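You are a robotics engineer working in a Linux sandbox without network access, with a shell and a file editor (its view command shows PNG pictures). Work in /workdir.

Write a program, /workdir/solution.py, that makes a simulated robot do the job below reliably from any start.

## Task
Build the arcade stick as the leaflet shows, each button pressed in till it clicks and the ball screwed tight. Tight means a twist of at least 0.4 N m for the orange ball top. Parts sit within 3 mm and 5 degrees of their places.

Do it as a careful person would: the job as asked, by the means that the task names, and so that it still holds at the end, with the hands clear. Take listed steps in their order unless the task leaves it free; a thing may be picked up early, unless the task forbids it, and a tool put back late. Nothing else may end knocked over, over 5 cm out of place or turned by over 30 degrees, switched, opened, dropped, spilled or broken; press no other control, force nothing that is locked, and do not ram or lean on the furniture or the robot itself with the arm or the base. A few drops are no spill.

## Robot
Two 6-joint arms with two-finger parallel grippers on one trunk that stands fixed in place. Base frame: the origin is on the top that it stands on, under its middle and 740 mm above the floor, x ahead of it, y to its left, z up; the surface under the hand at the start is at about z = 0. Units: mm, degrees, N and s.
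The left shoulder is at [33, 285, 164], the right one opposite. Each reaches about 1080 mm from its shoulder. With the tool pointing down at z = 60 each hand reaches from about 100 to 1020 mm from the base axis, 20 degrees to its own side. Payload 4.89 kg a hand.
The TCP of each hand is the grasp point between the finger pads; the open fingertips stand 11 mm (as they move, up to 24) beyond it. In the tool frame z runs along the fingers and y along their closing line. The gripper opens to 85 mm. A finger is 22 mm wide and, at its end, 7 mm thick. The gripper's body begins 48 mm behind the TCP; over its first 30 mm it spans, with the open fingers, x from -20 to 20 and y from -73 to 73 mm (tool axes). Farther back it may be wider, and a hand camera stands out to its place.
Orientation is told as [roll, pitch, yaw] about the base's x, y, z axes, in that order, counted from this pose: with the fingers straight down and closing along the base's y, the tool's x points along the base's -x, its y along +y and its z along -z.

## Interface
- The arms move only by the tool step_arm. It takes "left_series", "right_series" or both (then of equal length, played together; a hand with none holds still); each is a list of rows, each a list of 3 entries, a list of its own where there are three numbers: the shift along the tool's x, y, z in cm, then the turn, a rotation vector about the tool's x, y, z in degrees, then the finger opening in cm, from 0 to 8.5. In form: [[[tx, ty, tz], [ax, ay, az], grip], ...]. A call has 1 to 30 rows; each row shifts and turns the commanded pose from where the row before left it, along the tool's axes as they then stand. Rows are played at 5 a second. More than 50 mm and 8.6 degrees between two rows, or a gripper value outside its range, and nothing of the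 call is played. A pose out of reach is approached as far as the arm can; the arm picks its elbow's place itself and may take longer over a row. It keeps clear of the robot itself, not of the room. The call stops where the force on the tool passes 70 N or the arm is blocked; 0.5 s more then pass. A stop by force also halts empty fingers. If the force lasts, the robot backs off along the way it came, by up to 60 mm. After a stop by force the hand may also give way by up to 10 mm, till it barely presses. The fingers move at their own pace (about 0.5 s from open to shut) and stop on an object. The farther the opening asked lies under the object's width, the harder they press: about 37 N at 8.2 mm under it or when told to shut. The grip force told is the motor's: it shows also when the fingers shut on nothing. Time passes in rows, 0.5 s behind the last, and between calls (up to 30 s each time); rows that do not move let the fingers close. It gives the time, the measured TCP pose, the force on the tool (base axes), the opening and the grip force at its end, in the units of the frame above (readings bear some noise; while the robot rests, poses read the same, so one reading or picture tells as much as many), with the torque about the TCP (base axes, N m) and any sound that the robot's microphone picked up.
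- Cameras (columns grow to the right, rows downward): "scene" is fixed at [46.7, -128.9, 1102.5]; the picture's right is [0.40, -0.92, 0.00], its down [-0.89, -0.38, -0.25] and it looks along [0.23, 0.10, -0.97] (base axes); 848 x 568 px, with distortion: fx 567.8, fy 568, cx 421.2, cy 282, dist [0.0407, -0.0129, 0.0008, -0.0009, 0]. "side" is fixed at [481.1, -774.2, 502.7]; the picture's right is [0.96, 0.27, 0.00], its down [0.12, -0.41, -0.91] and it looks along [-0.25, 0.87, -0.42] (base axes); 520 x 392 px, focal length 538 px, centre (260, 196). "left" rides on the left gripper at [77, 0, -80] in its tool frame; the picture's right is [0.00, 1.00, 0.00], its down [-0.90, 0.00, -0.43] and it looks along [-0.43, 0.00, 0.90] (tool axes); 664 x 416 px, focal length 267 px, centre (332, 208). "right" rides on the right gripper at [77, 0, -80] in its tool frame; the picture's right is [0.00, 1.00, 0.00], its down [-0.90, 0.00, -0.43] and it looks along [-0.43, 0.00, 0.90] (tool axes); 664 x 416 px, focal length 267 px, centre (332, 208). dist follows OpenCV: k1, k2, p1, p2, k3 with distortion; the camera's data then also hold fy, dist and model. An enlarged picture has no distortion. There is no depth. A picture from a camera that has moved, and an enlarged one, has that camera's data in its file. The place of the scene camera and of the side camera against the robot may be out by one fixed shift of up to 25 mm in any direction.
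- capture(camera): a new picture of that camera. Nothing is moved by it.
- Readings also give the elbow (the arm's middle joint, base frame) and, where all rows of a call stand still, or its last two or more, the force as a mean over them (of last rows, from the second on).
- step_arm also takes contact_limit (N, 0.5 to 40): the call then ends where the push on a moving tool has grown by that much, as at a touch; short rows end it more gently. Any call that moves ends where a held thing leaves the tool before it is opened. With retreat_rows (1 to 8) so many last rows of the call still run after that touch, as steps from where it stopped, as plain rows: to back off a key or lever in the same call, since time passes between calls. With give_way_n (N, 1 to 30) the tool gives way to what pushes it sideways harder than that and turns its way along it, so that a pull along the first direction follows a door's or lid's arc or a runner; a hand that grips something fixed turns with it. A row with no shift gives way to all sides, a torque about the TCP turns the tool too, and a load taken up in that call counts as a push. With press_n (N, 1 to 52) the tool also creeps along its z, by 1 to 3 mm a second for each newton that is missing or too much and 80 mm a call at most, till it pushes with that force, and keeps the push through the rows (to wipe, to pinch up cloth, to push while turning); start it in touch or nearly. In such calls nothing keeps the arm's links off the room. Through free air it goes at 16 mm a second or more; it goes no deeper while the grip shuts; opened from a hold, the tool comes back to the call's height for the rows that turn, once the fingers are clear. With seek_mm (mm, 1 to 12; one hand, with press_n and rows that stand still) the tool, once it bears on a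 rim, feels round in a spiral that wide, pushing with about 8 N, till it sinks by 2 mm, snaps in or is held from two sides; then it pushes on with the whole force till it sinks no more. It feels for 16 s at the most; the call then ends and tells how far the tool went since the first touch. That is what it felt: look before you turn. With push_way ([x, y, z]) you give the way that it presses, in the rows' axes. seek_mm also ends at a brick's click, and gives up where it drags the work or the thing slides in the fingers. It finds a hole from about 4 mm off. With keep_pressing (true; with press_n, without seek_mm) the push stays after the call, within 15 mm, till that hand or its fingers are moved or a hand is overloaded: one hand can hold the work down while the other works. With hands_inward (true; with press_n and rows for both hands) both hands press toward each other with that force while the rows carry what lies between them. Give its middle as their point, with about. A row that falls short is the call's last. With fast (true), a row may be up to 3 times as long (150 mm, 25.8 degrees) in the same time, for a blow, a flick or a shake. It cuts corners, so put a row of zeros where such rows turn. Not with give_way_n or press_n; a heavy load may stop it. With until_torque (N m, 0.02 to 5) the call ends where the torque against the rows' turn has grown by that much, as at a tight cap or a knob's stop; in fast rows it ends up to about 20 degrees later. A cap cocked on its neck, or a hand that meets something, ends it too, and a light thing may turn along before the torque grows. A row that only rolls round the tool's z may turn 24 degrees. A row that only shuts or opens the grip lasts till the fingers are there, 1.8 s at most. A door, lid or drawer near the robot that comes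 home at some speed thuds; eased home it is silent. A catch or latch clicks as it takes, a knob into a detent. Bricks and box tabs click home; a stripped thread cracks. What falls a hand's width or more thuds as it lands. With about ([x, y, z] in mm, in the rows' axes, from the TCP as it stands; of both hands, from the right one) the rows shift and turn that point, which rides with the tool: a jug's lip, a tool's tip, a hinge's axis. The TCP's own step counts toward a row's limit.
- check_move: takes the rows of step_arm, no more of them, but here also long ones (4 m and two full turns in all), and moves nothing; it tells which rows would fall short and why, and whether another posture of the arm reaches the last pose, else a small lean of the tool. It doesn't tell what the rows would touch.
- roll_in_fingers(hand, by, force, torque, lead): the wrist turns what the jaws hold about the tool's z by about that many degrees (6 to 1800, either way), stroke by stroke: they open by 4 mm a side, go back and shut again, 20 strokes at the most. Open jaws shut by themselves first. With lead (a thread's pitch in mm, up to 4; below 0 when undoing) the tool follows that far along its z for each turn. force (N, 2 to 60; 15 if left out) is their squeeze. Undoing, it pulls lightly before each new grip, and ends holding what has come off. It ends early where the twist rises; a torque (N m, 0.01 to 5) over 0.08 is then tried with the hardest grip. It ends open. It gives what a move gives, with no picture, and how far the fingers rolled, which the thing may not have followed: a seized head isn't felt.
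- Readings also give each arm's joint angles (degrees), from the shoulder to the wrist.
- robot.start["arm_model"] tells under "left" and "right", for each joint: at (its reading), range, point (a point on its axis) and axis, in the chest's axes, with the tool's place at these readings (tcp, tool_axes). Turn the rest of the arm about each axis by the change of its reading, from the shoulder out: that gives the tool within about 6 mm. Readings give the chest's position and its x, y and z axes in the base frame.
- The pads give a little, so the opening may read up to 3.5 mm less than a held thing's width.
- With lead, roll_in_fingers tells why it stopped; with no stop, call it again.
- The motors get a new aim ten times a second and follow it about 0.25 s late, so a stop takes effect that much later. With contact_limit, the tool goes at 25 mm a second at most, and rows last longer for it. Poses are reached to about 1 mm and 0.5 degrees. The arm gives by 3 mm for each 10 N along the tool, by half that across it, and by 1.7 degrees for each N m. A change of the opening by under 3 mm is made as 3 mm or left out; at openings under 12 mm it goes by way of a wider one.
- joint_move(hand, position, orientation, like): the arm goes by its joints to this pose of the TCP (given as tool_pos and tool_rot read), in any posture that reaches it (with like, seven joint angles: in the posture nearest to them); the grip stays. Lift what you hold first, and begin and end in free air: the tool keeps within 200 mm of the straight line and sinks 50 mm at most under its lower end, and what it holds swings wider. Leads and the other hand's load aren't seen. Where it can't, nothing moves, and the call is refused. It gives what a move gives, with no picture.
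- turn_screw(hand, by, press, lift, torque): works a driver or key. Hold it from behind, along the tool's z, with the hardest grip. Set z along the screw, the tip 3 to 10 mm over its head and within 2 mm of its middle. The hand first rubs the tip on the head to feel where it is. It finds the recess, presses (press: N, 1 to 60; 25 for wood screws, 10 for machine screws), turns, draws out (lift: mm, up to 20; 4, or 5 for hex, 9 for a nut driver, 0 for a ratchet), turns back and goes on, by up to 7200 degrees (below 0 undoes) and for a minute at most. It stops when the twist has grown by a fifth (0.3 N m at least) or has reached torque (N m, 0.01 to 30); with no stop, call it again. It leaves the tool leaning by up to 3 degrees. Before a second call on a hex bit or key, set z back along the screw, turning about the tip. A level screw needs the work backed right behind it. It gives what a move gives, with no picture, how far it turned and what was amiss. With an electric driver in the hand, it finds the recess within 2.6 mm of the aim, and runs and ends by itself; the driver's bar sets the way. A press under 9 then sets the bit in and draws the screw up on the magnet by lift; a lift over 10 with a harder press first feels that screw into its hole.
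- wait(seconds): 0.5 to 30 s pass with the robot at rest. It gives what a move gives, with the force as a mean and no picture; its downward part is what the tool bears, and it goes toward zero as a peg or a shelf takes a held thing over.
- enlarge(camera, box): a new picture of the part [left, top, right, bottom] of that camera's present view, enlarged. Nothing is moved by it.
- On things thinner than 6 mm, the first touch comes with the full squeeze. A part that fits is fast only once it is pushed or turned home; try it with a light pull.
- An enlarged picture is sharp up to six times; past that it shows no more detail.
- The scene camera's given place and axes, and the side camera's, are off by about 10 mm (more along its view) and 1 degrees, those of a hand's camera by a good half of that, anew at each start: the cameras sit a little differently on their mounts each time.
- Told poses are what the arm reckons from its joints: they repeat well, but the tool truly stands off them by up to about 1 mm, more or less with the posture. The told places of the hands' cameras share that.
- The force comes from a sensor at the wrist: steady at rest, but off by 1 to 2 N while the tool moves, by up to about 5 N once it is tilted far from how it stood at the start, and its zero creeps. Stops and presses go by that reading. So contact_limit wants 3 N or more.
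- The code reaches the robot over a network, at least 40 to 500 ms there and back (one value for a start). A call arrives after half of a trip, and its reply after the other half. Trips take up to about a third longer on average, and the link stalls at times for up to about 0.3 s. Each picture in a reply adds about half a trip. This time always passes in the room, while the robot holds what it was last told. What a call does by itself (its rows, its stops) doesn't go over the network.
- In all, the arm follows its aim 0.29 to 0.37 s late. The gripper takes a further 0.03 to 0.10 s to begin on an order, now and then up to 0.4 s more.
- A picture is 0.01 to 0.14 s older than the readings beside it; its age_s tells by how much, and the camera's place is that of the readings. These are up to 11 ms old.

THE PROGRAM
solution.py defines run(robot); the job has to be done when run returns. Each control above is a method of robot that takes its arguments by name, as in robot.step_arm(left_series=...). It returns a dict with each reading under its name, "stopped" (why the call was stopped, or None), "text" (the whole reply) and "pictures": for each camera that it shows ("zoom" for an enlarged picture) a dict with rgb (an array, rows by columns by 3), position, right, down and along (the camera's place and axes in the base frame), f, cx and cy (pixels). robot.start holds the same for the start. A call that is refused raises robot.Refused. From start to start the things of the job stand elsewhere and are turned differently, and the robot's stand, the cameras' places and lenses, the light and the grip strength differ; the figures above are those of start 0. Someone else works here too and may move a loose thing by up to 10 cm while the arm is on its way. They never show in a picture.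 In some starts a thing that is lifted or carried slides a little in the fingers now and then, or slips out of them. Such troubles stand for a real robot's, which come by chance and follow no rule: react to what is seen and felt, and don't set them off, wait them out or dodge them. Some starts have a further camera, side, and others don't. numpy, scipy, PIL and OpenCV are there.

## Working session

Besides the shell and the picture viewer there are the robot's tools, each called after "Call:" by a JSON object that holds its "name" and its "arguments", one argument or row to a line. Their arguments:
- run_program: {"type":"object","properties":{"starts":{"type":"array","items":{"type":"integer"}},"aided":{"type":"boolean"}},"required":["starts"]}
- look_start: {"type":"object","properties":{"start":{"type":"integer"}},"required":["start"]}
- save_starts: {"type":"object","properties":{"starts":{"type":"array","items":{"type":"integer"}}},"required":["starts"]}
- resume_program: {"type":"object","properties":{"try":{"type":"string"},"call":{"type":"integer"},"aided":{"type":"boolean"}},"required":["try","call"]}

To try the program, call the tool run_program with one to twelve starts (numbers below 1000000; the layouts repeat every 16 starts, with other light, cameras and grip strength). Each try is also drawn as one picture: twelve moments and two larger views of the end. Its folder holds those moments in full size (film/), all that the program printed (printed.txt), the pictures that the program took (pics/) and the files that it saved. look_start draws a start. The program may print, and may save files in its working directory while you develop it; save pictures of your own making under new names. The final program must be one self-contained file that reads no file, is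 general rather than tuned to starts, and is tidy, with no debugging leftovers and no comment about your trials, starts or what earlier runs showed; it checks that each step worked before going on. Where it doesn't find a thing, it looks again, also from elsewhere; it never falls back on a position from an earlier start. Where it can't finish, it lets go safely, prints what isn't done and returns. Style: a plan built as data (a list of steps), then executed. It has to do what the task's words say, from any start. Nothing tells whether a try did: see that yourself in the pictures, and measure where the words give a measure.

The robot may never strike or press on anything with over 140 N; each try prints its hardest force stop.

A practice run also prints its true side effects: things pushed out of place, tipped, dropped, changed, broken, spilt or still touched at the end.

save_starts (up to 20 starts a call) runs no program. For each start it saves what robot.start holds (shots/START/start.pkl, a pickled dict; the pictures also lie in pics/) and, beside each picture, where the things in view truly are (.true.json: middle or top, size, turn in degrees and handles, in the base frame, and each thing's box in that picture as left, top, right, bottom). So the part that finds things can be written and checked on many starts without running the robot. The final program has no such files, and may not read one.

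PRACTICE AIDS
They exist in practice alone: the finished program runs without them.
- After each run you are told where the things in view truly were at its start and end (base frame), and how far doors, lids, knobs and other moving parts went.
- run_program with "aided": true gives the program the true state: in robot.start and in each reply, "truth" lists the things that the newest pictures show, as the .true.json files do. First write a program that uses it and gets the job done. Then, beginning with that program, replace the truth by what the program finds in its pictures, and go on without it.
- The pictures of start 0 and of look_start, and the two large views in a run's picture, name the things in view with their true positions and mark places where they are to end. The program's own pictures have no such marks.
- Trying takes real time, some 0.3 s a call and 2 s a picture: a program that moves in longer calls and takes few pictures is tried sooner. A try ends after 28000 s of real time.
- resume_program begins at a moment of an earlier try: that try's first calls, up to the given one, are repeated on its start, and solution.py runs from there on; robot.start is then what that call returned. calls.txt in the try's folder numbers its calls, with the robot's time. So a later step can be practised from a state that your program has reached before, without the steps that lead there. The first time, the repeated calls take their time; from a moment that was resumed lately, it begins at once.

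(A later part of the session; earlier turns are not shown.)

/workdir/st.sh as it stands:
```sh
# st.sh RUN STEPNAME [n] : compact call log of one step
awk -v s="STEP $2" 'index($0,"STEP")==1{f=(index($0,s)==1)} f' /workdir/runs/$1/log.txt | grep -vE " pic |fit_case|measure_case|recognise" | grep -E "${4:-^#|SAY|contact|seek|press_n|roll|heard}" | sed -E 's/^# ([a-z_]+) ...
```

```bash
cd /workdir && wc -l src/*.py && cat src/70_builder.py
```

```text
   27 src/00_head.py
  115 src/10_geometry.py
  184 src/20_view.py
  126 src/25_case.py
  256 src/30_parts.py
  148 src/40_arm.py
   92 src/45_room.py
   82 src/50_mover.py
  184 src/60_scout.py
  374 src/70_builder.py
   26 src/80_plan.py
 1614 total
# ---------------------------------------------------------------- handling

PITCHES = range(-40, 66, 5)
UPRIGHT = 8.0


@dataclass
class Grasp:
    """A way to take a part: the pose, and by how much the hand must pitch afterwards to stand it upright."""
    arm: Arm
    yaw: float
    pitch: float
    turn: float

    def pose(self, part, ground):
        """The pose at which to shut the fingers, and whether they have to go right down to the ground."""
        kind, across = part.kind, heading(self.yaw + 90)
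        grip = part.middle + kind.hold * (part.axis - (part.axis @ across) * across)
        pose = pose_with(grip, (0, 0, tip_reach(kind.width) - kind.depth), self.yaw, self.pitch)
        short = ground + 1.5 - tip_height(pose, kind.width)
        return self.arm.unwound(raised(pose, max(short, 0))), short > 0 and part.middle[2] - ground < 10

    def is_like(self, other):
        return self.arm is other.arm and abs(wrap(self.yaw - other.yaw)) < 20 and abs(self.pitch - other.pitch) < 12


def clutter(balls, part, views, ground):
    """The share of these balls (x, y, z, radius) that every view shows against something else than the ground."""
    points = np.vstack([balls[:, :3] + (balls[:, 3:] + 3) * heading(yaw) for yaw in range(0, 360, 60)])
    free = np.zeros(len(points), bool)
    for view in views:
        bare = view.mask("plate" if ground else "wood") | part.shadow(view)
        free |= view.sample(bare, view.project(points)) > 0.5
    return 1 - free.mean()


class Handler:
    """Takes parts up, keeps an eye on them in the fingers, and puts them down."""

    def __init__(self, mover, scout):
        self.mover, self.scout, self.room = mover, scout, mover.room
        self.failed = []

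    def grasps(self, part):
        """The ways to take a part, the best first."""
        kind, tilt, ground = part.kind, part.tilt, self.room.ground(part.middle)
        if tilt < UPRIGHT:
            tilt, ways = 0.0, [(yaw, pitch, 0.0) for yaw in range(-180, 180, 15) for pitch in (0, 15, 30, 45, -20)]
        else:
            toward = np.degrees(np.arctan2(part.axis[1], part.axis[0]))
            sides = [(toward, -tilt), (toward + 180, tilt)]
            if tilt > 160:
                sides = [(yaw, turn) for yaw in range(-180, 180, 30) for turn in (-180, 180)]
            ways = [(yaw, pitch, turn) for yaw, turn in sides for pitch in PITCHES]
            ways += [(yaw, pitch, 0.0) for yaw in range(-180, 180, 15) for pitch in (0, 30)]
        ranked = []
        for arm, way in product(self.mover.arms, ways):
            grasp = Grasp(arm, *way)
            grasp.turn = np.clip(grasp.turn, PITCHES[0] - grasp.pitch, PITCHES[-1] - grasp.pitch)
            pose, _ = grasp.pose(part, ground)
            start = backed(pose, 35)
            gap = self.mover.gaps(arm, [pose, start, raised(start, 40), raised(pose, 40),
                                        at_height(pose, CRUISE + 20)], kind.width + 14).min()
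            if gap > -6:
                fingers = arm.shape(pose[None], kind.width + 14)[0][0, :12]
                askew = abs(grasp.pitch + grasp.turn)
                ranked.append((3 * min(gap, 8) + 0.3 * min(gap, 25) + 6 * (arm is self.mover.active) - 3 * arm.side
                               - (tilt - abs(grasp.turn)) - 0.3 * abs(grasp.pitch) - abs(wrap(grasp.yaw)) / 60
                               - 25 * (askew > kind.askew) - 0.6 * min(askew, kind.askew)
                               - 40 * clutter(fingers, part, list(self.scout.recent)[-2:], ground)
                               - 8 * sum(np.linalg.norm(pose - other) < 30 for other in self.failed), grasp))
        return [grasp for _, grasp in sorted(ranked, key=lambda item: -item[0])]

    def approach(self, part):
        """Bring a hand just short of the part, and give the grasp that it is set for."""
        barred = []
        for grasp in self.grasps(part):
            if len(barred) > 24 or any(grasp.is_like(other) for other in barred):
                continue
            arm = grasp.arm
            self.scout.use(arm)
            pose, _ = grasp.pose(part, self.room.ground(part.middle))
            start = backed(pose, 35)
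            if abs(arm.asked_opening - part.kind.width - 14) > 1:
                arm.grip(part.kind.width + 14)
            if self.mover.try_go(arm, at_height(start, max(start[2], CRUISE)), then=[start, pose]):
                self.failed.append(pose)
                if arm.move(start, contact_limit=8)["stopped"]:
                    raise Trouble(f"something stands over the {part.kind.name}")
                return grasp
            barred.append(grasp)
        self.scout.spent.append((part.kind, part.middle))
        raise Trouble(f"the {part.kind.name} is out of reach")

    def pick(self, part):
        """Take the part and lift it; gives the grasp."""
        kind, ground = part.kind, self.room.ground(part.middle)
        grasp = self.approach(part)
        arm = grasp.arm
        shape = kind.head if ground and part.bottom < ground - 5 and part.tilt < UPRIGHT else kind
        seen = replace(part, kind=shape).fitted([arm.look(part.middle)], (5, 3, 1.5, 1),
                                                shift=(6, 6, 2 if ground else 0.01), floor=ground - 2)
        if seen.fit < 0.55:
            raise Trouble(f"the {kind.name} is no longer where it was")
        part = replace(seen, kind=kind)
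        pose, low = grasp.pose(part, ground)
        arm.move(backed(pose, 25))
        touched = arm.move(raised(pose, -5 * low), mm=8, contact_limit=5)["stopped"]
        if touched and np.linalg.norm(arm.pose[:3] - pose[:3]) > 7:
            raise Trouble(f"the fingers met something beside the {kind.name}")
        if touched:
            arm.move(raised(arm.pose, tip_reach(kind.width) - tip_reach(arm.opening) + 0.3))
        arm.grip(kind.width - kind.squeeze)
        if kind.uneven and part.tilt < UPRIGHT and not ground:
            self.settle(grasp, part)
        held = part.to_tool(arm.pose)
        held.middle[1] = 0
        if not arm.squeezes or ground and arm.move(raised(arm.pose, 12), mm=4, contact_limit=4)["stopped"]:
            arm.grip(kind.width + 14)
            raise Trouble(f"the {kind.name} did not come with the fingers")
        arm.held = held
        self.failed.pop()
        self.scout.spent.append((kind, part.middle))
        self.mover.rise(arm, CRUISE + 20)
        return grasp

    def settle(self, grasp, part):
        """Grip anew further round the part until the pads span its full width; off that, it may twist out of them."""
        arm, kind = grasp.arm, part.kind

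        def further(turn):
            return replace(grasp, yaw=grasp.yaw + turn).pose(part, 0.0)[0]

        way = max((1, -1), key=lambda sign: self.mover.gaps(arm, [further(20 * sign), further(40 * sign)]).min())
        for slack in np.arange(0.25, 0.6, 0.05):
            width = arm.opening + PAD_GIVE
            pose = further(way * np.degrees(np.arccos(np.clip(width / kind.width, 0.92, 1))))
            if width > kind.width - slack or not arm.squeezes or self.mover.gaps(arm, pose)[0] < -6:
                return
            arm.grip(kind.width + 6)
            arm.move(pose, contact_limit=5)
            grasp.yaw = pose[3]
            arm.grip(kind.width - kind.squeeze)

    def check_hold(self, arm):
        """Measure anew how the part sits in the fingers: it may have slid along them, or swung between them."""
        kind, tool = arm.held.kind, axes_of(arm.pose)
        if not arm.squeezes:
            arm.held, self.scout.stale = None, True
            self.room.dropped.add(kind)
            raise Trouble(f"the {kind.name} slipped out of the fingers")
        views = [arm.look(arm.held.to_room(arm.pose).middle, 34)]
        part = arm.held.to_room(arm.pose)
        floor = self.room.ground(part.middle) + 1
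        seen = best_of(replace(part, middle=part.middle + slide * tool[:, 2]).fitted(
            views, (3, 1.5, 1), shift=(0.05, 1.5, 4), frame=tool, floor=floor) for slide in (0, 5, 10, -5))
        swings = (0,) if seen.fit > 0.8 or kind is BALL else (0, -15, 15, -30, 30)
        free = best_of(replace(seen, axis=turned(swing * tool[:, 1]) @ seen.axis).fitted(
            views, (4, 2, 1, 1), shift=(2, 2, 4), lean=0.01 if kind is BALL else 6, frame=tool, floor=floor)
            for swing in swings)
        seen = free if free.fit > max(seen.fit + 0.15, 0.85) else seen
        if seen.fit > 0.5:
            arm.held = seen.to_tool(arm.pose)

    def put_down(self, arm, pitch):
        """Set the part on a bare place, with the hand at this pitch."""
        kind, scout = arm.held.kind, self.scout
        for spot in self.room.free_spots([*scout.overview, *scout.recent], arm.pose[:3]):
            for yaw in sorted(range(-180, 180, 30), key=lambda yaw: abs(wrap(yaw - arm.pose[3]))):
                pose = arm.unwound(pose_with(spot, arm.held.middle, yaw, pitch))
                pose = raised(pose, -min(arm.held.to_room(pose).bottom, tip_height(pose, kind.width)))
                above = at_height(pose, CRUISE + 20)
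                if (self.mover.gaps(arm, [raised(pose, 12), backed(pose, 35), above], kind.width + 14).min() > 12
                        and self.mover.try_go(arm, above, then=[pose])):
                    self.check_hold(arm)
                    if arm.move(raised(pose, 15), mm=10, contact_limit=5)["stopped"]:
                        self.mover.rise(arm, CRUISE + 20)
                        break
                    arm.move(raised(pose, -8), mm=5, contact_limit=3)
                    scout.lead = arm.held.to_room(arm.pose).middle
                    self.let_go(arm, kind.width + 14)
                    arm.move(backed(arm.pose, 35), mm=15)
                    self.mover.rise(arm)
                    return
        raise Trouble(f"there is no bare place for the {kind.name}")

    @staticmethod
    def let_go(arm, opening):
        arm.grip(opening)
        arm.held = None

    def fetch(self, kind):
        """Get a part of this kind into a hand, upright along the fingers; gives that arm."""
        for _ in range(6):
            grasp = self.pick(self.scout.find(kind))
            if grasp.arm.held.tilt > 180 - kind.askew - 1:
                return grasp.arm
            self.put_down(grasp.arm, grasp.pitch + grasp.turn)
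        raise Trouble(f"the {kind.name} could not be stood upright")


# ---------------------------------------------------------------- building

@dataclass(frozen=True)
class Step:
    """One part to build in. Heights are those of its middle.

    It meets its hole or the shaft at mouth, cannot go astray below guided, and ends at seat (in the case's frame).
    hole is the radius of the plate's hole there, as long as that can be seen. At narrows the way gets tight for a
    part that can't bear a push.
    """
    kind: Kind
    seat: tuple
    mouth: float
    guided: float
    hole: float = 0.0
    narrows: float = 0.0
    fastening: str = ""
    lean: float = 0.01

    def is_home(self, part, proud=2.0):
        return (part is not None and np.linalg.norm(part.middle - self.seat) < 2.4 and part.tilt < 5
                and part.middle[2] < self.seat[2] + proud)


class Builder:
    """Carries out the steps of the plan."""

    ATTEMPTS = 8
    TIGHT, NIP = 0.55, 0.7  # N m: what must be felt, and what is added if the fingers can hold it

    def __init__(self, robot):
        self.robot = robot
        self.mover = Mover(robot)
        self.room = self.mover.room
        self.scout = Scout(self.mover)
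        self.handler = Handler(self.mover, self.scout)

    def prepare(self):
        for arm in self.mover.arms:
            self.mover.rise(arm, OVER_ALL)
        self.scout.learn_room()

    def hover(self, arm, seat, in_tool, z):
        """Bring a point of the tool over the seat, fingers down; gives the hand's yaw."""
        case = self.room.case
        poses = [at_height(arm.unwound(pose_with(case.to_room(seat), in_tool, case.yaw + turn)), z)
                 for turn in sorted(range(-180, 180, 30), key=abs)]
        for pose in poses:
            low = at_height(pose, seat[2] + 30)
            if self.mover.gaps(arm, pose)[0] > Mover.MARGIN and self.mover.try_go(arm, pose, then=[low]):
                return pose[3]
        raise Trouble("the hand cannot get over the case")

    def insert(self, arm, step):
        """Set the held part into its hole or over the shaft."""
        kind = step.kind

        def over_seat(z, level=True):
            point = self.room.case.to_room([*step.seat[:2], z])
            pitch = np.clip(arm.held.upright_pitch, -30, 45) if level else 0.0
            return arm.unwound(pose_with(point, arm.held.middle, yaw, pitch))

        def is_in():
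            middle = self.room.case.to_own(arm.held.to_room(arm.pose).middle)
            return step.seat[2] - 2 < middle[2] < step.guided and np.hypot(*(middle - step.seat)[:2]) < 4.5

        yaw = self.hover(arm, step.seat, arm.held.middle, CRUISE + 20)
        self.handler.check_hold(arm)
        self.scout.measure_case(arm)
        for _ in range(2):
            blocked = arm.move(over_seat(step.mouth + 12, level=False), contact_limit=8)["stopped"]
            self.handler.check_hold(arm)
            if blocked or arm.held.tilt < 180 - kind.askew - 3:
                break
            self.scout.measure_case(arm)
            if step.hole:
                self.scout.measure_hole(arm, step.seat, step.hole)
            arm.move(over_seat(step.mouth + 10), over_seat(step.mouth + 3))
            if step.narrows:
                arm.move(over_seat(step.narrows + 3), mm=5, contact_limit=4)
                arm.move(*circling(over_seat(step.narrows + 2.5), depth=5.5), contact_limit=12)
            end = over_seat(step.seat[2] + 1)
            end = raised(end, max(PLATE + 4 - tip_height(end, kind.width), 0))
            caught = arm.move(end, mm=5, contact_limit=4)["stopped"] and arm.pose[2] > end[2] + 2
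            if caught and not step.narrows and not (kind is BALL and is_in()):
                arm.hold_still(3, press_n=5, seek_mm=2.5)
                if kind is BALL:
                    self.handler.check_hold(arm)
                elif is_in() and arm.pose[2] > end[2] + 2:
                    arm.move(at_height(arm.pose, end[2]), mm=5, contact_limit=4)
            if is_in():
                return
            self.mover.rise(arm, over_seat(step.mouth + 12)[2])
        self.mover.rise(arm, CRUISE + 20)
        if kind is not WASHER:  # lying flat, it could not be taken up again
            self.handler.put_down(arm, np.clip(arm.held.upright_pitch, PITCHES[0], PITCHES[-1]))
        raise Trouble(f"the {kind.name} did not go in")

    def press(self, arm, step, _):
        """Push the button home with the shut fingers; tells whether it clicked."""
        seat = self.room.case.to_room(step.seat)
        home = seat[2] + step.kind.extent(UP, UP) + tip_reach(0)
        if np.hypot(*(arm.pose[:2] - seat[:2])) > 8:
            self.hover(arm, step.seat, np.zeros(3), CRUISE)
        above = np.array([*seat[:2], home + 20, arm.pose[3], 0, 0])
        arm.move(at_height(arm.pose, above[2]), above)
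        arm.grip(0)
        for force in (20, 32):
            text = arm.move(at_height(above, home - 0.45 * force), mm=5, contact_limit=force)["text"]
            text += arm.move(above)["text"]
            if "snap" in text or "click" in text:
                return True
        return False

    def screw(self, arm, step, seen):
        """Screw the ball down; tells whether it came tight."""
        if seen:
            arm.grip(step.kind.width + 14)
            yaw = self.hover(arm, step.seat, np.zeros(3), CRUISE + 30)
            ball = self.room.case.to_room([*step.seat[:2], seen.middle[2]])
            pose = arm.unwound(pose_with(ball, (0, 0, tip_reach(step.kind.width) - step.kind.depth), yaw))
            if arm.move(pose, mm=8, contact_limit=5)["stopped"]:
                raise Trouble("the fingers did not get round the ball")
        arm.held = None
        stop = next(filter(None, (arm.roll(1080, self.TIGHT) for _ in range(4))), "")
        if "rose to the torque" not in stop:
            return False
        for _ in range(2):
            arm.roll(30, self.NIP)
        return True

    def attempt(self, step, again):
        """One go at a step. A part that an earlier go has left in its seat is only made fast."""
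        arm = self.mover.active
        seen = self.scout.at_seat(step) if again and not arm.held else None
        if not (seen and step.fastening or step.is_home(seen)):
            arm, seen = arm if arm.held else self.handler.fetch(step.kind), None
            self.insert(arm, step)
            if step.fastening != "screw":
                self.handler.let_go(arm, step.kind.width + 7)
        arm = self.mover.active
        fast = getattr(self, step.fastening)(arm, step, seen) if step.fastening else True
        self.mover.rise(arm, CRUISE + 30)
        if not step.is_home(self.scout.at_seat(step), 2.0 if fast else 0.7):
            raise Trouble(f"the {step.kind.name} is not home")
        if not fast and step.fastening == "screw":
            raise Trouble("the ball is not tight")

    def build(self, step):
        """Do one step, trying again as long as that may help."""
        for attempt in range(self.ATTEMPTS):
            try:
                self.attempt(step, attempt > 0)
            except (Trouble, self.robot.Refused) as trouble:
                print(f"{step.kind.name}: {trouble}")
                self.mover.rise(self.mover.active, CRUISE + 20)
            else:
                self.room.fitted.append((step.kind, step.seat))
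                return
        raise Trouble(f"gave up on the {step.kind.name}")

    def withdraw(self):
        """Let go of whatever is held, and lift the hands clear."""
        arm = self.mover.active
        if arm.held:
            try:
                self.handler.put_down(arm, 0)
            except (Trouble, self.robot.Refused):
                arm.move(at_height(arm.pose, 20), mm=10, contact_limit=3)
                self.handler.let_go(arm, WIDE_OPEN)
        self.mover.rise(arm, 250)
```

```bash
cd /workdir && ./st.sh 042_start129 sleeve | head -60; echo ------; ./st.sh 042_start140 ball 60 | head -80; cat src/80_plan.py; grep -n "SLEEVE\|WASHER =\|BALL =\|BUTTON" src/30_parts.py | head -20
```

```text
inspect <sleeve [177.9 -97.4  12.6] ax[ -2   3 100] fit0.80> 
  374 r step 2 cl=8 [177.8,-97.5,69.0] [0.0,-0.4,0.1] F [0.4,0.1,0.3] op 26.1 0.0
approach <right yaw0 p0 turn0> 
  377 r step 4 cl=5 [180.2,-97.4,34.3] [-0.3,0.2,0.1] F [0.3,0.5,0.4] op 26.1 0.0
pick <right yaw0 p0 turn0> <sleeve [ 0.3  0.  21.8] ax[   3    3 -100] fit0.93>
check_hold <sleeve [ 0.3  0.2 23.3] ax[   3    3 -100] fit0.85>
  384 r step 1 cl=8 [296.0,67.5,141.6] [0.3,-0.2,0.1] F [0.8,0.8,0.0] op 11.9 35.0
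check_hold <sleeve [ 0.5  0.1 21.7] ax[  -5    0 -100] fit1.00>
fit_hole [0.1 0.2] 1.00 
measure_hole 
  389 r step 9 cl=4 [295.4,67.7,114.7] [-0.2,-2.9,0.1] F [3.5,-0.7,-1.2] op 11.9 34.6 LIMIT
  390 r step 3 press_n=5 seek_mm=2.5 [297.3,67.2,86.3] [0.2,0.2,0.1] F [0.1,0.0,0.9] op 11.9 35.0 went: [1.4,0.0,-11.5] : it sank and bears again,or is held from two sides
  392 r step 1 cl=8 [295.8,67.9,139.6] [0.2,0.2,0.2] F [0.7,0.0,-0.8] op 11.9 34.7
check_hold <sleeve [ 0.5  0.1 21.7] ax[  -5    0 -100] fit1.00>
fit_hole [-0.3  0.2] 1.00 
measure_hole 
  397 r step 9 cl=4 [295.2,67.6,115.0] [-0.1,-3.0,0.2] F [1.1,-0.5,-0.9] op 11.9 34.4 LIMIT
  398 r step 3 press_n=5 seek_mm=2.5 [297.1,67.6,86.4] [-0.2,-1.4,0.2] F [0.4,0.0,0.9] op 11.9 35.0 went: [0.9,0.0,-10.5] : it sank and bears again,or is held from two sides
check_hold <sleeve [ 0.5  0.1 21.7] ax[  -5    0 -100] fit1.00>
  404 r step 11 cl=5 [479.8,269.8,52.0] [-0.5,-2.8,0.1] F [0.7,0.0,-0.1] op 11.9 35.5
  405 r step 5 cl=3 [479.0,270.3,34.5] [0.2,-2.5,-0.4] F [0.6,0.4,1.0] op 11.9 34.7 LIMIT
put_down 
SAY sleeve: the sleeve did not go in
at_seat 
inspect <sleeve [477.6 270.4  15.4] ax[  0   0 100] fit1.00> 
  430 r step 2 cl=8 [477.6,270.8,72.0] [0.1,0.2,0.2] F [0.5,0.2,-0.1] op 25.7 0.1
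approach <right yaw0 p0 turn0> 
  433 r step 4 cl=5 [478.3,270.0,36.6] [-0.2,-0.3,-0.3] F [0.7,-0.2,0.0] op 25.7 0.0
pick <right yaw0 p0 turn0> <sleeve [ 0.8  0.  21.4] ax[  -1    0 -100] fit1.00>
check_hold <sleeve [ 0.8  0.2 21. ] ax[  -1    0 -100] fit1.00>
  440 r step 1 cl=8 [295.6,67.4,139.5] [-0.1,0.2,0.2] F [0.7,0.0,0.1] op 11.9 30.1
check_hold <sleeve [ 0.8  0.2 21. ] ax[  -1    0 -100] fit1.00>
fit_hole [-0.5  0.1] 1.00 
measure_hole 
  445 r step 9 cl=4 [295.8,67.0,117.6] [0.2,-0.3,0.2] F [-0.7,0.5,-0.9] op 11.9 29.9 LIMIT
  446 r step 3 press_n=5 seek_mm=2.5 [295.6,67.5,88.8] [-0.5,-0.6,-0.1] F [0.7,-0.9,1.0] op 11.9 29.4 went: [-0.4,0.1,-0.1] : it sank and bears again,or is held from two sides
insert 
at_seat <sleeve [-4.4 82.2 67.4] ax[  0   0 100] fit0.64> 
build 
------
find_flat <ball top [293.8 436.3  16.5] ax[  0   0 100] fit0.95> 
inspect <ball top [293.8 436.3  16.5] ax[  0   0 100] fit0.95> 
  461 r step 3 cl=8 [303.2,427.5,63.9] [-0.1,14.7,-45.2] F [0.6,0.5,0.2] op 48.6 0.0
approach <right yaw-45 p15 turn0> 
  464 r step 4 cl=5 [297.0,435.7,29.9] [0.1,15.2,-44.7] F [0.3,0.5,-0.3] op 48.6 0.0
pick <right yaw-45 p15 turn0> <ball top [-0.2  0.  13.9] ax[ 26   0 -97] fit0.96>
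check_hold <ball top [-0.2 -0.3 13.2] ax[ 26   0 -97] fit0.78>
  470 r step 12 cl=5 [390.4,431.9,53.7] [0.1,14.5,-90.2] F [0.7,0.5,0.4] op 26.2 0.1 stopped in row 11 (right hand): the held thing left the tool
SAY ball top: the ball top slipped out of the fingers
at_seat 
survey 
find_flat <ball top [437.  372.   17.5] ax[  -3   -2 -100] fit0.96> 
inspect <ball top [437.  372.   17.5] ax[  -3   -2 -100] fit0.96> 
  523 r step 3 cl=8 [437.5,341.0,55.2] [-0.4,-40.2,90.3] F [1.8,1.5,-1.5] op 48.6 0.1
approach <right yaw90 p-40 turn105> 
  526 r step 4 cl=5 [437.3,364.3,28.2] [0.2,-40.0,89.9] F [1.9,0.9,-1.2] op 48.6 0.2
pick <right yaw90 p-40 turn105> <ball top [-0.1  0.  13.9] ax[66  2 75] fit0.92>
check_hold <ball top [-0.  -0.3 14.1] ax[66  2 75] fit0.84>
  533 r step 12 cl=5 [420.6,-162.7,37.7] [0.3,65.2,-89.9] F [1.7,2.3,-2.5] op 34.6 21.5
  534 r step 5 cl=3 [420.9,-162.5,21.6] [0.4,65.2,-89.8] F [1.6,2.5,-2.1] op 33.8 21.4 LIMIT
put_down 
find_flat <ball top [ 421.8 -147.6   17.4] ax[-3 99 11] fit0.98> 
inspect <ball top [ 421.8 -147.6   17.4] ax[-3 99 11] fit0.98> 
  566 r step 3 cl=8 [421.1,-130.6,63.4] [0.0,-19.7,-88.1] F [-1.0,-0.7,1.8] op 49.0 0.1
approach <right yaw272 p-20 turn84> 
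  569 r step 4 cl=5 [421.0,-143.1,30.1] [-0.3,-20.4,-88.5] F [-0.9,-0.8,1.3] op 49.0 0.0
pick <right yaw272 p-20 turn84> <ball top [ 0.2  0.  13.7] ax[ 89   0 -45] fit0.84>
check_hold <ball top [ 0.2 -0.4 14.4] ax[ 89   0 -45] fit0.94>
  575 r step 12 cl=5 [345.3,-178.4,36.2] [-0.3,63.5,-90.3] F [1.7,1.9,-2.7] op 33.8 21.3
  576 r step 5 cl=3 [345.4,-178.1,22.7] [-0.5,63.6,-90.5] F [1.6,3.1,-1.3] op 33.8 21.1 LIMIT
put_down 
find_flat <ball top [ 344.5 -166.1   16.3] ax[  0   0 100] fit0.97> 
inspect <ball top [ 344.5 -166.1   16.3] ax[  0   0 100] fit0.97> 
  607 r step 3 cl=8 [343.7,-166.2,64.8] [0.1,0.2,-0.2] F [0.0,-0.9,0.5] op 49.0 0.2
approach <right yaw0 p0 turn0> 
  610 r step 4 cl=5 [344.7,-166.0,30.1] [-0.1,-0.2,0.2] F [-0.4,-0.4,-0.1] op 49.0 0.1
pick <right yaw0 p0 turn0> <ball top [ 0.2  0.  14.1] ax[   0   -1 -100] fit0.81>
check_hold <ball top [ 0.2 -0.2 12.2] ax[   0   -1 -100] fit0.93>
  617 r step 1 cl=8 [295.4,167.0,130.6] [0.3,0.0,-0.3] F [-0.4,-0.4,-0.4] op 33.4 20.2
check_hold <ball top [ 0.2 -0.2 12.2] ax[   0   -1 -100] fit0.97>
  621 r step 3 cl=4 [295.7,167.1,113.6] [-0.2,0.2,-0.3] F [0.5,-0.1,1.4] op 33.4 20.6 LIMIT
insert 
  622 r roll  by=1080 force=15 torque=0.55 lead=1.0 [294.7,167.4,112.0] [-0.1,0.9,-89.8] F [0.0,-0.8,-0.4] op 48.6 0.1 fingers rolled: 990.0 strokes: 7
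  623 r roll  by=1080 force=15 torque=0.55 lead=1.0 [294.7,167.1,110.7] [1.2,-0.2,20.3] F [0.5,-0.1,0.3] op 49.0 0.1 fingers rolled: 467.0 strokes: 5 stopped: the twist at the wrist rose to 
  624 r roll  by=30 force=15 torque=0.7 lead=1.0 [295.0,167.2,110.9] [0.9,-0.3,14.2] F [-0.1,-0.7,0.0] op 49.8 0.0 fingers rolled: 0.0 strokes: 2 stopped: the twist at the wrist rose to the 
  625 r roll  by=30 force=15 torque=0.7 lead=1.0 [294.8,166.8,110.9] [0.7,0.1,-15.7] F [0.5,-0.6,-0.7] op 50.2 0.0 fingers rolled: 30.0 strokes: 1
screw True 
at_seat <ball top [-3.9 81.7 98. ] ax[  0   0 100] fit0.97> 
build 
SAY The arcade stick is built.
# ---------------------------------------------------------------- the plan

def button_step(kind, hole):
    return Step(kind, (*hole, 45.0), mouth=67.0, guided=63.0, hole=HOLES[hole], fastening="press")


PLAN = [
    *(button_step(kind, hole) for kind, hole in zip((RED, RED, YELLOW, YELLOW, BLUE, BLUE, WHITE), HOLES)),
    Step(SLEEVE, (*LEVER, 67.0), mouth=106.0, guided=88.0, hole=LEVER_HOLE),
    Step(WASHER, (*LEVER, 53.0), mouth=92.0, guided=86.0, hole=LEVER_HOLE, narrows=83.0, lean=3.0),
    Step(BALL, (*LEVER, 97.0), mouth=106.5, guided=103.5, fastening="screw"),
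]


def run(robot):
    builder, to_do = Builder(robot), list(PLAN)
    try:
        builder.prepare()
        while to_do:
            builder.build(to_do[0])
            to_do.pop(0)
    except (Trouble, robot.Refused) as trouble:
        print(f"Stopped: {trouble}. Not done: {', '.join(step.kind.name for step in to_do)}.")
    else:
        print("The arcade stick is built.")
    builder.withdraw()
55:SLEEVE = Kind("sleeve", "black", (((6, -15), (6, 15)),), either_way_up=True)
56:WASHER = Kind("washer", "white", (((19, -1), (19, 1)),), hold=0.0, squeeze=6.0, askew=90.0, uneven=True,
58:BALL = Kind("ball top", "orange", (tuple((BALL_RADIUS * np.cos(angle), BALL_RADIUS * np.sin(angle)) for angle in
```

```bash
cd /workdir && cat src/60_scout.py src/30_parts.py
```

```text
# ---------------------------------------------------------------- looking

# Rounds over the table: which arm (0 is the right one), and its camera's x, y, z, yaw and pitch at each stop.
SURVEYS = (
    (0, ((260, -340, 410, 90, 15), (260, -130, 410, 90, 15), (260, 80, 410, 90, 15), (260, 250, 410, 90, 0))),
    (0, ((230, 250, 380, 0, 10), (230, 50, 380, 0, 10), (230, -150, 380, 0, 10), (380, -330, 440, -90, 10))),
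    (1, ((260, 340, 410, -90, 15), (260, 130, 410, -90, 15), (260, -80, 410, -90, 15), (260, -250, 410, -90, 0))),
)
CASE_REACHES = (36, 28, 20, 16, 12, 8, 4, 2, 1.2, 1.2)


class Scout:
    """Finds and measures things with the hands' cameras."""

    def __init__(self, mover):
        self.mover, self.room = mover, mover.room
        self.rounds = cycle(SURVEYS)
        self.overview, self.recent = [], deque(maxlen=4)
        self.stale, self.lead, self.spent = False, None, []

    def survey(self):
        """Look over the table anew, each time from other places."""
        index, stops = next(self.rounds)
        arm = self.mover.arms[index]
        self.use(arm)
        arm.grip(WIDE_OPEN)
        poses = [arm.unwound(pose_with(stop[:3], arm.camera.place, *stop[3:])) for stop in stops]
        self.overview = [arm.look() for pose in poses if self.mover.try_go(arm, pose)]
        self.recent.clear()
        self.stale = False

    def learn_room(self):
        """Find the case, the walls and the leaflets: roughly at first, then with the camera calibrated."""
        views = []
        for _ in 2 * SURVEYS:
            self.survey()
            views += self.overview
            case = spot_case(views)
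            if case:
                self.room.furnish(case, views)
                if self.calibrate(self.mover.active):
                    self.room.furnish(self.room.case, views)
                    self.overview = views
                    return
                self.mover.rise(self.mover.active, OVER_ALL)
                self.room.furnish(None, views)
        raise Trouble("the case was not found")

    def circle_case(self, arm, heights):
        """Views of the case with the hand turned three ways over its middle, at each height."""
        case, views = self.room.case, []
        yaws = sorted(arm.side * np.array([-100, -20, 60]), key=lambda yaw: abs(yaw - arm.pose[3]))
        yaws = sorted(yaws, reverse=yaws[0] > np.mean(yaws))
        for z in heights:
            views += [arm.look() for yaw in yaws if self.mover.try_go(arm, np.array([case.x, case.y, z, yaw, 0, 0]))]
            yaws.reverse()
        return views

    def calibrate(self, arm):
        """Learn from the case's outline how the camera sits on its mount."""
        views = self.circle_case(arm, (260, 145))
        if len(views) >= 3:
            case, _ = fit_case(views, self.room.case, CASE_REACHES, arm.camera)
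            if arm.camera.calibrated:
                self.room.case = case
        return arm.camera.calibrated

    def use(self, arm):
        """Give this arm the table, with its camera ready."""
        self.mover.take_turn(arm)
        if self.room.case and not arm.camera.calibrated and not self.calibrate(arm):
            self.refind_case(arm)
            raise Trouble(f"the {arm.hand} camera could not be set by the case")

    def refind_case(self, arm):
        views = self.circle_case(arm, (300,))
        case = spot_case(views)
        if case is None:
            raise Trouble("the case was lost from sight")
        self.room.case = fit_case(views, case, CASE_REACHES)[0]

    def measure_case(self, arm, views=None):
        """Take the case's place anew, from these views or from where the hand is."""
        case, fit = fit_case(views or [arm.look()], self.room.case, (6, 3, 1.5, 1.2))
        if fit < 0.65:
            self.refind_case(arm)
            raise Trouble("the case was not where it had been")
        self.room.case = case

    def measure_hole(self, arm, seat, radius):
        """Set the case's place finely by the hole under the hand."""
        case = self.room.case
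        middle = case.to_room([*seat[:2], PLATE])
        off, fit = fit_hole(arm.look(middle, 22), middle, radius)
        if fit > 0.75 and np.hypot(*off) < 2.5:
            self.room.case = replace(case, x=case.x + off[0], y=case.y + off[1])

    def outlooks(self, point, slant=28.0, distance=225.0, apart=70.0):
        """Bring a camera to one side of the point after another, and yield its arm at each."""
        yaws = []
        for arm in (self.mover.active, self.mover.other(self.mover.active)):
            stops = []
            for further, yaw in product((1.0, 1.3, 1.7), range(-180, 180, 15)):
                way = np.cos(np.radians(slant)) * UP - np.sin(np.radians(slant)) * heading(yaw)
                eye = point + further * distance * way
                pose = arm.unwound(pose_with(eye, arm.camera.place, yaw, 28 - slant))
                if self.mover.gaps(arm, pose, WIDE_OPEN)[0] > Mover.MARGIN and self.room.in_sight(eye, point):
                    stops.append((further, pose))
            if not stops or not yaws and arm is self.mover.active and np.ptp([pose[3] for _, pose in stops]) < apart:
                continue
            self.use(arm)
            while stops:
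                stops.sort(key=lambda stop: 400 * stop[0] + abs(stop[1][3] - arm.pose[3]))
                pose = stops.pop(0)[1]
                if all(abs(wrap(pose[3] - yaw)) >= apart for yaw in yaws) and self.mover.try_go(arm, pose):
                    yaws.append(pose[3])
                    if arm.opening < WIDE_OPEN - 5:
                        arm.grip(WIDE_OPEN)
                    yield arm

    def inspect(self, kind, place):
        """The loose part of this kind at about that place, seen from two sides; or None."""
        rays, views = [], []
        for arm in islice(self.outlooks(place), 2):
            wide = arm.look()
            self.recent.append(wide)
            seen = sorted((wide.onto(pixel, place[2]) for pixel, _, _ in blobs(wide, kind, self.room.fixed_parts())),
                          key=lambda point: np.linalg.norm(point - place))
            if seen and np.linalg.norm(seen[0] - place) < 35:
                place = seen[0]
                rays.append((wide.stance()[0], place))
            views.append(arm.look(place))
        if not rays or len(views) < 2:
            return None
        part = recognise(kind, crossing(rays) if len(rays) == 2 else place, views, self.room.ground(place))
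        if part.fit < 0.65 or not part.has_colour(views) or self.room.is_fitted(part.middle):
            return None
        return self.find_flat(part, views) if kind is BALL else part

    def find_flat(self, ball, views):
        """The ball with its axis, which only its flat side and the bore in it give away."""
        for slant, count in ((8, 1), (55, 4)):
            views = views + [arm.look(ball.middle, 28) for arm in
                             islice(self.outlooks(ball.middle, slant, distance=190, apart=75), count)]
        ball = ball.fitted(views, (1.5, 1))
        return orient_ball(ball, views, self.room.ground(ball.middle)).fitted(views, (1.5, 1))

    def find(self, kind):
        """A loose part of this kind: first where it was last put, then wherever one seems to be."""
        for turn in range(12):
            if self.stale or turn % 3 == 0 and turn:
                self.survey()
            places = [(doubt + 0.6 * sum(other is kind and np.hypot(*(point - spent)[:2]) < 25
                                         for other, spent in self.spent), point)
                      for doubt, point in self.room.sightings(kind, [*self.overview, *self.recent])]
            if self.lead is not None:
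                places, self.lead = [(0, self.lead)], None
            if not places:
                self.stale = True
                continue
            place = min(places, key=lambda item: item[0])[1]
            part = self.inspect(kind, place)
            if part:
                return part
            self.spent.append((kind, place))
        raise Trouble(f"no {kind.name} was found")

    def at_seat(self, step):
        """The step's part as it sits in or over its seat, in the case's frame; or None."""
        kind, seat = step.kind.head, self.room.case.to_room(step.seat)
        wides, views = [], []
        for arm in islice(self.outlooks(seat), 2):
            wides.append(arm.look())
            views.append(arm.look(seat + 8 * UP))
        self.recent.extend(wides)
        self.measure_case(self.mover.active, wides)
        case = self.room.case
        part = best_of(Part(kind, case.to_room(step.seat) + rise * UP).fitted(views, (4, 2, 1, 1), lean=step.lean)
                       for rise in np.arange(0, step.guided - step.seat[2] + 6, 5))
        own = replace(part, middle=case.to_own(part.middle))
        there = part.fit > 0.55 and part.has_colour(views) and np.hypot(*(own.middle - step.seat)[:2]) < 4
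        return own if there else None


# ---------------------------------------------------------------- the parts

@dataclass(frozen=True)
class Kind:
    """A kind of part: a round thing made of convex pieces, each a run of (radius, height over its middle).

    It is gripped at the height hold, with the fingertips depth beyond that, asking squeeze under its width.
    It can still be set in when it sits askew in the fingers by that many degrees. A rim that is not quite round
    is uneven.
    """
    name: str
    colour: str
    pieces: tuple
    hold: float = 8.0
    depth: float = 11.0
    squeeze: float = 8.0
    askew: float = 8.0
    uneven: bool = False
    either_way_up: bool = False

    @property
    def head(self):
        """What shows of it once its body is down a hole."""
        return replace(self, pieces=self.pieces[1:] or self.pieces)

    @property
    def rings(self):
        return np.vstack(self.pieces)

    @property
    def width(self):
        return 2 * self.rings[:, 0].max()

    @property
    def area(self):
        """About how large its outline is, seen at a slant."""
        return 0.7 * self.width * (self.width + 0.45 * np.ptp(self.rings[:, 1]))

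    def extent(self, axis, way):
        """How far the part reaches from its middle along a direction."""
        lean = np.clip(axis @ way, -1, 1)
        return float((self.rings @ (np.sqrt(1 - lean ** 2), lean)).max())


def button(name, colour, radius):
    body = ((radius - 2.6, -14.8), (radius - 1.7, -13.6), (radius - 1.7, 7))
    flange = ((radius, 7), (radius, 9.3), (radius - 3, 10.5))
    cap = ((radius - 4.5, 10), (radius - 4.5, 13.3), (radius - 6, 14.3), (radius / 3, 15))
    return Kind(name, colour, (body, flange, cap))


BALL_RADIUS, BALL_FLAT = 17.5, 15.5
RED, YELLOW, BLUE = (button(colour + " button", colour, 16.5) for colour in ("red", "yellow", "blue"))
WHITE = button("white button", "white", 13.5)
SLEEVE = Kind("sleeve", "black", (((6, -15), (6, 15)),), either_way_up=True)
WASHER = Kind("washer", "white", (((19, -1), (19, 1)),), hold=0.0, squeeze=6.0, askew=90.0, uneven=True,
              either_way_up=True)
BALL = Kind("ball top", "orange", (tuple((BALL_RADIUS * np.cos(angle), BALL_RADIUS * np.sin(angle)) for angle in
                                         np.linspace(-np.arcsin(BALL_FLAT / BALL_RADIUS), np.pi / 2, 20)),),
            hold=0.0, depth=9.5)
SHAFT = Kind("shaft", "black", (((LEVER_HOLE, 0),), ((4, 0), (4, SHAFT_TOP - PLATE))))


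@dataclass
class Part:
    """A part as it was seen: its middle, the way its top points, and how well that fits the pictures."""
    kind: Kind
    middle: np.ndarray
    axis: np.ndarray = field(default_factory=UP.copy)
    fit: float = 0.0

    @property
    def axes(self):
        side = unit(np.cross(self.axis, np.eye(3)[np.abs(self.axis).argmin()]))
        return np.column_stack([side, np.cross(self.axis, side), self.axis])

    @property
    def bottom(self):
        return self.middle[2] - self.kind.extent(self.axis, -UP)

    @property
    def tilt(self):
        return angle_between(self.axis, UP)

    @property
    def upright_pitch(self):
        """For a part in the tool's frame: the hand's pitch that stands it upright."""
        return float(np.degrees(np.arctan2(self.axis[0], -self.axis[2])))

    def to_tool(self, pose):
        return replace(self, middle=(self.middle - pose[:3]) @ axes_of(pose), axis=self.axis @ axes_of(pose))

    def to_room(self, pose):
        return replace(self, middle=pose[:3] + axes_of(pose) @ self.middle, axis=axes_of(pose) @ self.axis)

    def hulls(self, view, axes=None):
        """For each piece, the corners of its outline in a view: in the part's own frame, and in pixels."""
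        for piece in self.kind.pieces:
            own = np.vstack([np.column_stack([radius * SPOKES, np.full(len(SPOKES), z)]) for radius, z in piece])
            pixels = np.float32(view.project(self.middle + own @ (self.axes if axes is None else axes).T))
            corners = cv2.convexHull(pixels, returnPoints=False)[:, 0]
            yield own[corners], pixels[corners]

    def outline(self, view, axes):
        """Points all round the part's outline in a view, in its own frame, and their normals in the picture."""
        hulls, points, normals = list(self.hulls(view, axes)), [], []
        step = max(0.8 * view.scale(self.middle), 1.0)
        for own, pixels in hulls:
            own, pixels = np.vstack([own, own[:1]]), np.vstack([pixels, pixels[:1]])
            way = np.concatenate([[0], np.cumsum(np.linalg.norm(np.diff(pixels, axis=0), axis=1))])
            stops = np.arange(0, way[-1], step)
            own, pixels = (np.column_stack([np.interp(stops, way, c) for c in a.T]) for a in (own, pixels))
            run = unit(np.roll(pixels, -1, axis=0) - np.roll(pixels, 1, axis=0))
            bare = [sum(cv2.pointPolygonTest(hull, tuple(pixel), True) > -step / 2 for _, hull in hulls) < 2
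                    for pixel in pixels]
            points.append(own[bare])
            normals.append(run[bare, ::-1] * (1, -1))
        return np.vstack(points), np.vstack(normals)

    def shadow(self, view):
        """The pixels that the part covers."""
        covered = np.zeros(view.free.shape, np.uint8)
        for _, pixels in self.hulls(view):
            cv2.fillConvexPoly(covered, np.round(pixels).astype(np.int32), 1)
        return covered > 0

    def fitted(self, views, reaches, shift=(6.0, 6.0, 6.0), lean=0.01, frame=np.eye(3), floor=-np.inf):
        """The part as the views show it above the floor.

        It is free to shift (mm, along the frame's axes) and to lean (degrees) by about so much.
        """
        own_axes = self.axes

        def posed(values):
            return self.middle + frame @ values[:3], own_axes @ turned([*values[3:], 0])

        def contour(values, view):
            middle, axes = posed(values)
            points, normals = replace(self, middle=middle).outline(view, axes)
            above = middle[2] + points @ axes[2] > floor
            return points[above], normals[above]

        def place(values, view, points):
            middle, axes = posed(values)
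            return view.project(middle + points @ axes.T), float(view.scale(middle))

        values, fit = fit_edges(views, contour, place, np.zeros(5), [*shift, lean, lean],
                                CONTRASTS[self.kind.colour], reaches, play=0.5 * (len(views) > 1))
        middle, axes = posed(values)
        return Part(self.kind, middle, axes[:, 2], fit)

    def has_colour(self, views):
        """Whether the views show the part's colour within its outline."""
        inside = [view.mask(self.kind.colour)[self.shadow(view) & view.free] for view in views]
        return np.concatenate([[False], *inside]).mean() > 0.3


def best_of(parts):
    return max(parts, key=lambda part: part.fit)


def recognise(kind, middle, views, ground):
    """The part that the views show about there, whichever way up it is; on the case it may lie in a hole."""
    part = Part(kind, middle).fitted(views, (6, 3, 1.5, 1))
    if part.fit > 0.9 or kind is BALL:
        return part
    sunk = replace(Part(kind.head, middle - 10 * UP).fitted(views, (6, 3, 1.5, 1)), kind=kind)
    part = best_of([part, sunk]) if abs(sunk.middle[2] - PLATE + 4) < 5 else part
    floor = ground - 2 if ground else -np.inf
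    axes = [UP, -UP] + [heading(yaw) + rise * UP for yaw in range(0, 360, 30) for rise in (0.0, 1.0, -1.0)]
    others = [Part(kind, middle, unit(axis)).fitted(views, (8, 4, 2, 1), lean=20, floor=floor) for axis in axes]
    other = best_of(other for other in [part, *others] if other is part or other.middle[2] > ground + 0.5)
    if other.fit < part.fit + 0.05:
        return part
    other = other.fitted(views, (2, 1, 1), lean=10, floor=floor)
    return replace(other, axis=-other.axis) if kind.either_way_up and other.axis[2] < 0 else other


def ball_outline(ball, view):
    """Directions from the ball's middle to its outline in a view, the outline's radius along each, and where it shows.

    The rim mirrors the table, so the outline is the outermost place that differs from what lies behind it.
    """
    sight = view.stance()[0] - ball.middle
    sine = BALL_RADIUS / np.linalg.norm(sight)
    rim = np.column_stack([np.sqrt(1 - sine ** 2) * SPOKES, np.full(len(SPOKES), sine)])
    rim = rim @ replace(ball, axis=unit(sight)).axes.T
    radii = BALL_RADIUS + np.arange(2.0, -3.5, -0.1)
    pixels = view.project(ball.middle + radii[:, None, None] * rim)
    tones = view.sample(cv2.GaussianBlur(view.tones, (0, 0), 1.2), pixels)
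    red, _, bright = np.moveaxis(tones - tones[:6].mean(axis=0), 2, 0)
    covered = np.maximum.accumulate(np.clip(np.maximum(red / 0.1, np.abs(bright) / 0.2) - 0.5, 0, 1))
    return rim, radii[-1] + 0.1 * covered.sum(axis=0), view.shows(pixels).all(axis=0) & (red[-1] > 0.15)


def orient_ball(ball, views, ground):
    """The ball with the axis that best explains its height, the dents in its outline and the bore in its flat side."""
    heights = np.linspace(-1, 1, 4000)
    flats = np.sqrt(1 - heights[:, None] ** 2) * [heading(137.508 * i) for i in range(len(heights))]
    flats = (flats + np.outer(heights, UP))[(heights == -1) | (heights > -BALL_FLAT / BALL_RADIUS)]
    side = unit(np.cross(flats, (0.6, 0.8, 0.01)))
    circle = SPOKES[::6] @ np.stack([side, np.cross(flats, side)], axis=1)
    score = np.clip(50 * (ground + BALL_RADIUS - 0.65 - ball.middle[2]), -10, 60) * (flats[:, 2] == -1)
    for view in views:
        sight = view.stance()[0] - ball.middle
        rim, radii, seen = ball_outline(ball, view)
        if seen.mean() < 0.7:
            continue
        across, deep = flats @ rim.T, np.abs(flats @ unit(sight - BALL_RADIUS * rim).T)
        cut = np.arccos(BALL_FLAT / np.maximum(BALL_RADIUS * np.hypot(across, deep), BALL_FLAT))
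        misfit = (radii - BALL_RADIUS * np.cos(np.maximum(cut - np.arctan2(deep, across), 0)))[:, seen]
        drift = np.column_stack([SPOKES, np.ones(len(SPOKES))])[seen]
        for limit in (1.0, 0.4):
            misfit -= np.clip(misfit, -limit, limit) @ drift @ np.linalg.pinv(drift)
        score -= np.minimum((misfit / 0.4) ** 2, 2).sum(axis=1)

        middles = ball.middle + BALL_FLAT * flats[:, None]
        bore, face = (view.sample(view.tones[..., 2], view.project(middles + radius * circle)) for radius in (1.8, 5))
        facing = np.clip((flats @ unit(sight) - 0.2) / 0.3, 0, 1)
        score += 40 * facing * (np.clip(np.median(face, axis=1) - bore.mean(axis=1), 0, 0.9) - 0.3)
    return replace(ball, axis=-flats[score.argmax()])


def dark_patches(view, free, scale):
    """The pixels of small black things: far darker than the wood around them, or darker and browner than the plate."""
    red, blue, bright = cv2.split(view.tones)
    plain = free & (np.abs(red + 0.05) < 0.3) & (blue > -0.25) & (blue < 0.6)

    def dip(tone):
        unlettered = cv2.morphologyEx(np.where(plain, tone, -9), cv2.MORPH_OPEN, np.ones((int(4 * scale) | 1,) * 2))
        return cv2.morphologyEx(unlettered, cv2.MORPH_CLOSE, np.ones((int(22 * scale) | 1,) * 2)) - tone

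    brown = (dip(bright - 3 * red + 2 * blue) > 0.35) & (blue > 0.15)
    return plain & (bright < -0.5) & (dip(bright) > np.where(brown, 0.05, 0.55))


def blobs(view, kind, fixed):
    """Compact patches of a part's colour beside the fixed parts: middle, pixel count, and how bare it is around."""
    scale = view.scale(view.onto(np.array(view.free.shape[::-1]) / 2, 20.0))
    taken = np.any([part.shadow(view) for part in fixed], axis=0)
    free = view.free & ~ndimage.binary_dilation(taken, iterations=2)
    mask = dark_patches(view, free, scale) if kind.colour == "black" else free & view.mask(kind.colour)
    size = int(2 * scale) | 1
    mask = cv2.morphologyEx(np.uint8(mask), cv2.MORPH_OPEN, np.ones((max(size, 3),) * 2))
    for contour in cv2.findContours(mask, cv2.RETR_EXTERNAL, cv2.CHAIN_APPROX_NONE)[0]:
        moments, radius = cv2.moments(contour), cv2.minEnclosingCircle(contour)[1]
        area = moments["m00"] + len(contour) / 2
        if moments["m00"] > 8 and area > 0.3 * np.pi * radius ** 2:
            middle = np.array([moments["m10"], moments["m01"]]) / moments["m00"]
            ring = middle + (radius + 2 + 4 * scale) * SPOKES
            seen = view.shows(ring)
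            red, _, bright = view.sample(view.tones, ring).T
            if seen.mean() > 0.6:
                yield middle, area, float(np.mean(((red > -0.07) & (bright > -1.3))[seen]))
```

```bash
cd /workdir && grep -h "inspect <sleeve" runs/04[2]*/log.txt runs/039*/log.txt runs/034*/log.txt | cut -c1-120; ls runs | tail -14
```

```text
040_start46
040_start47
042_start124
042_start125
042_start126
042_start127
042_start128
042_start129
042_start130
042_start131
042_start137
042_start138
042_start140
042_start143
```

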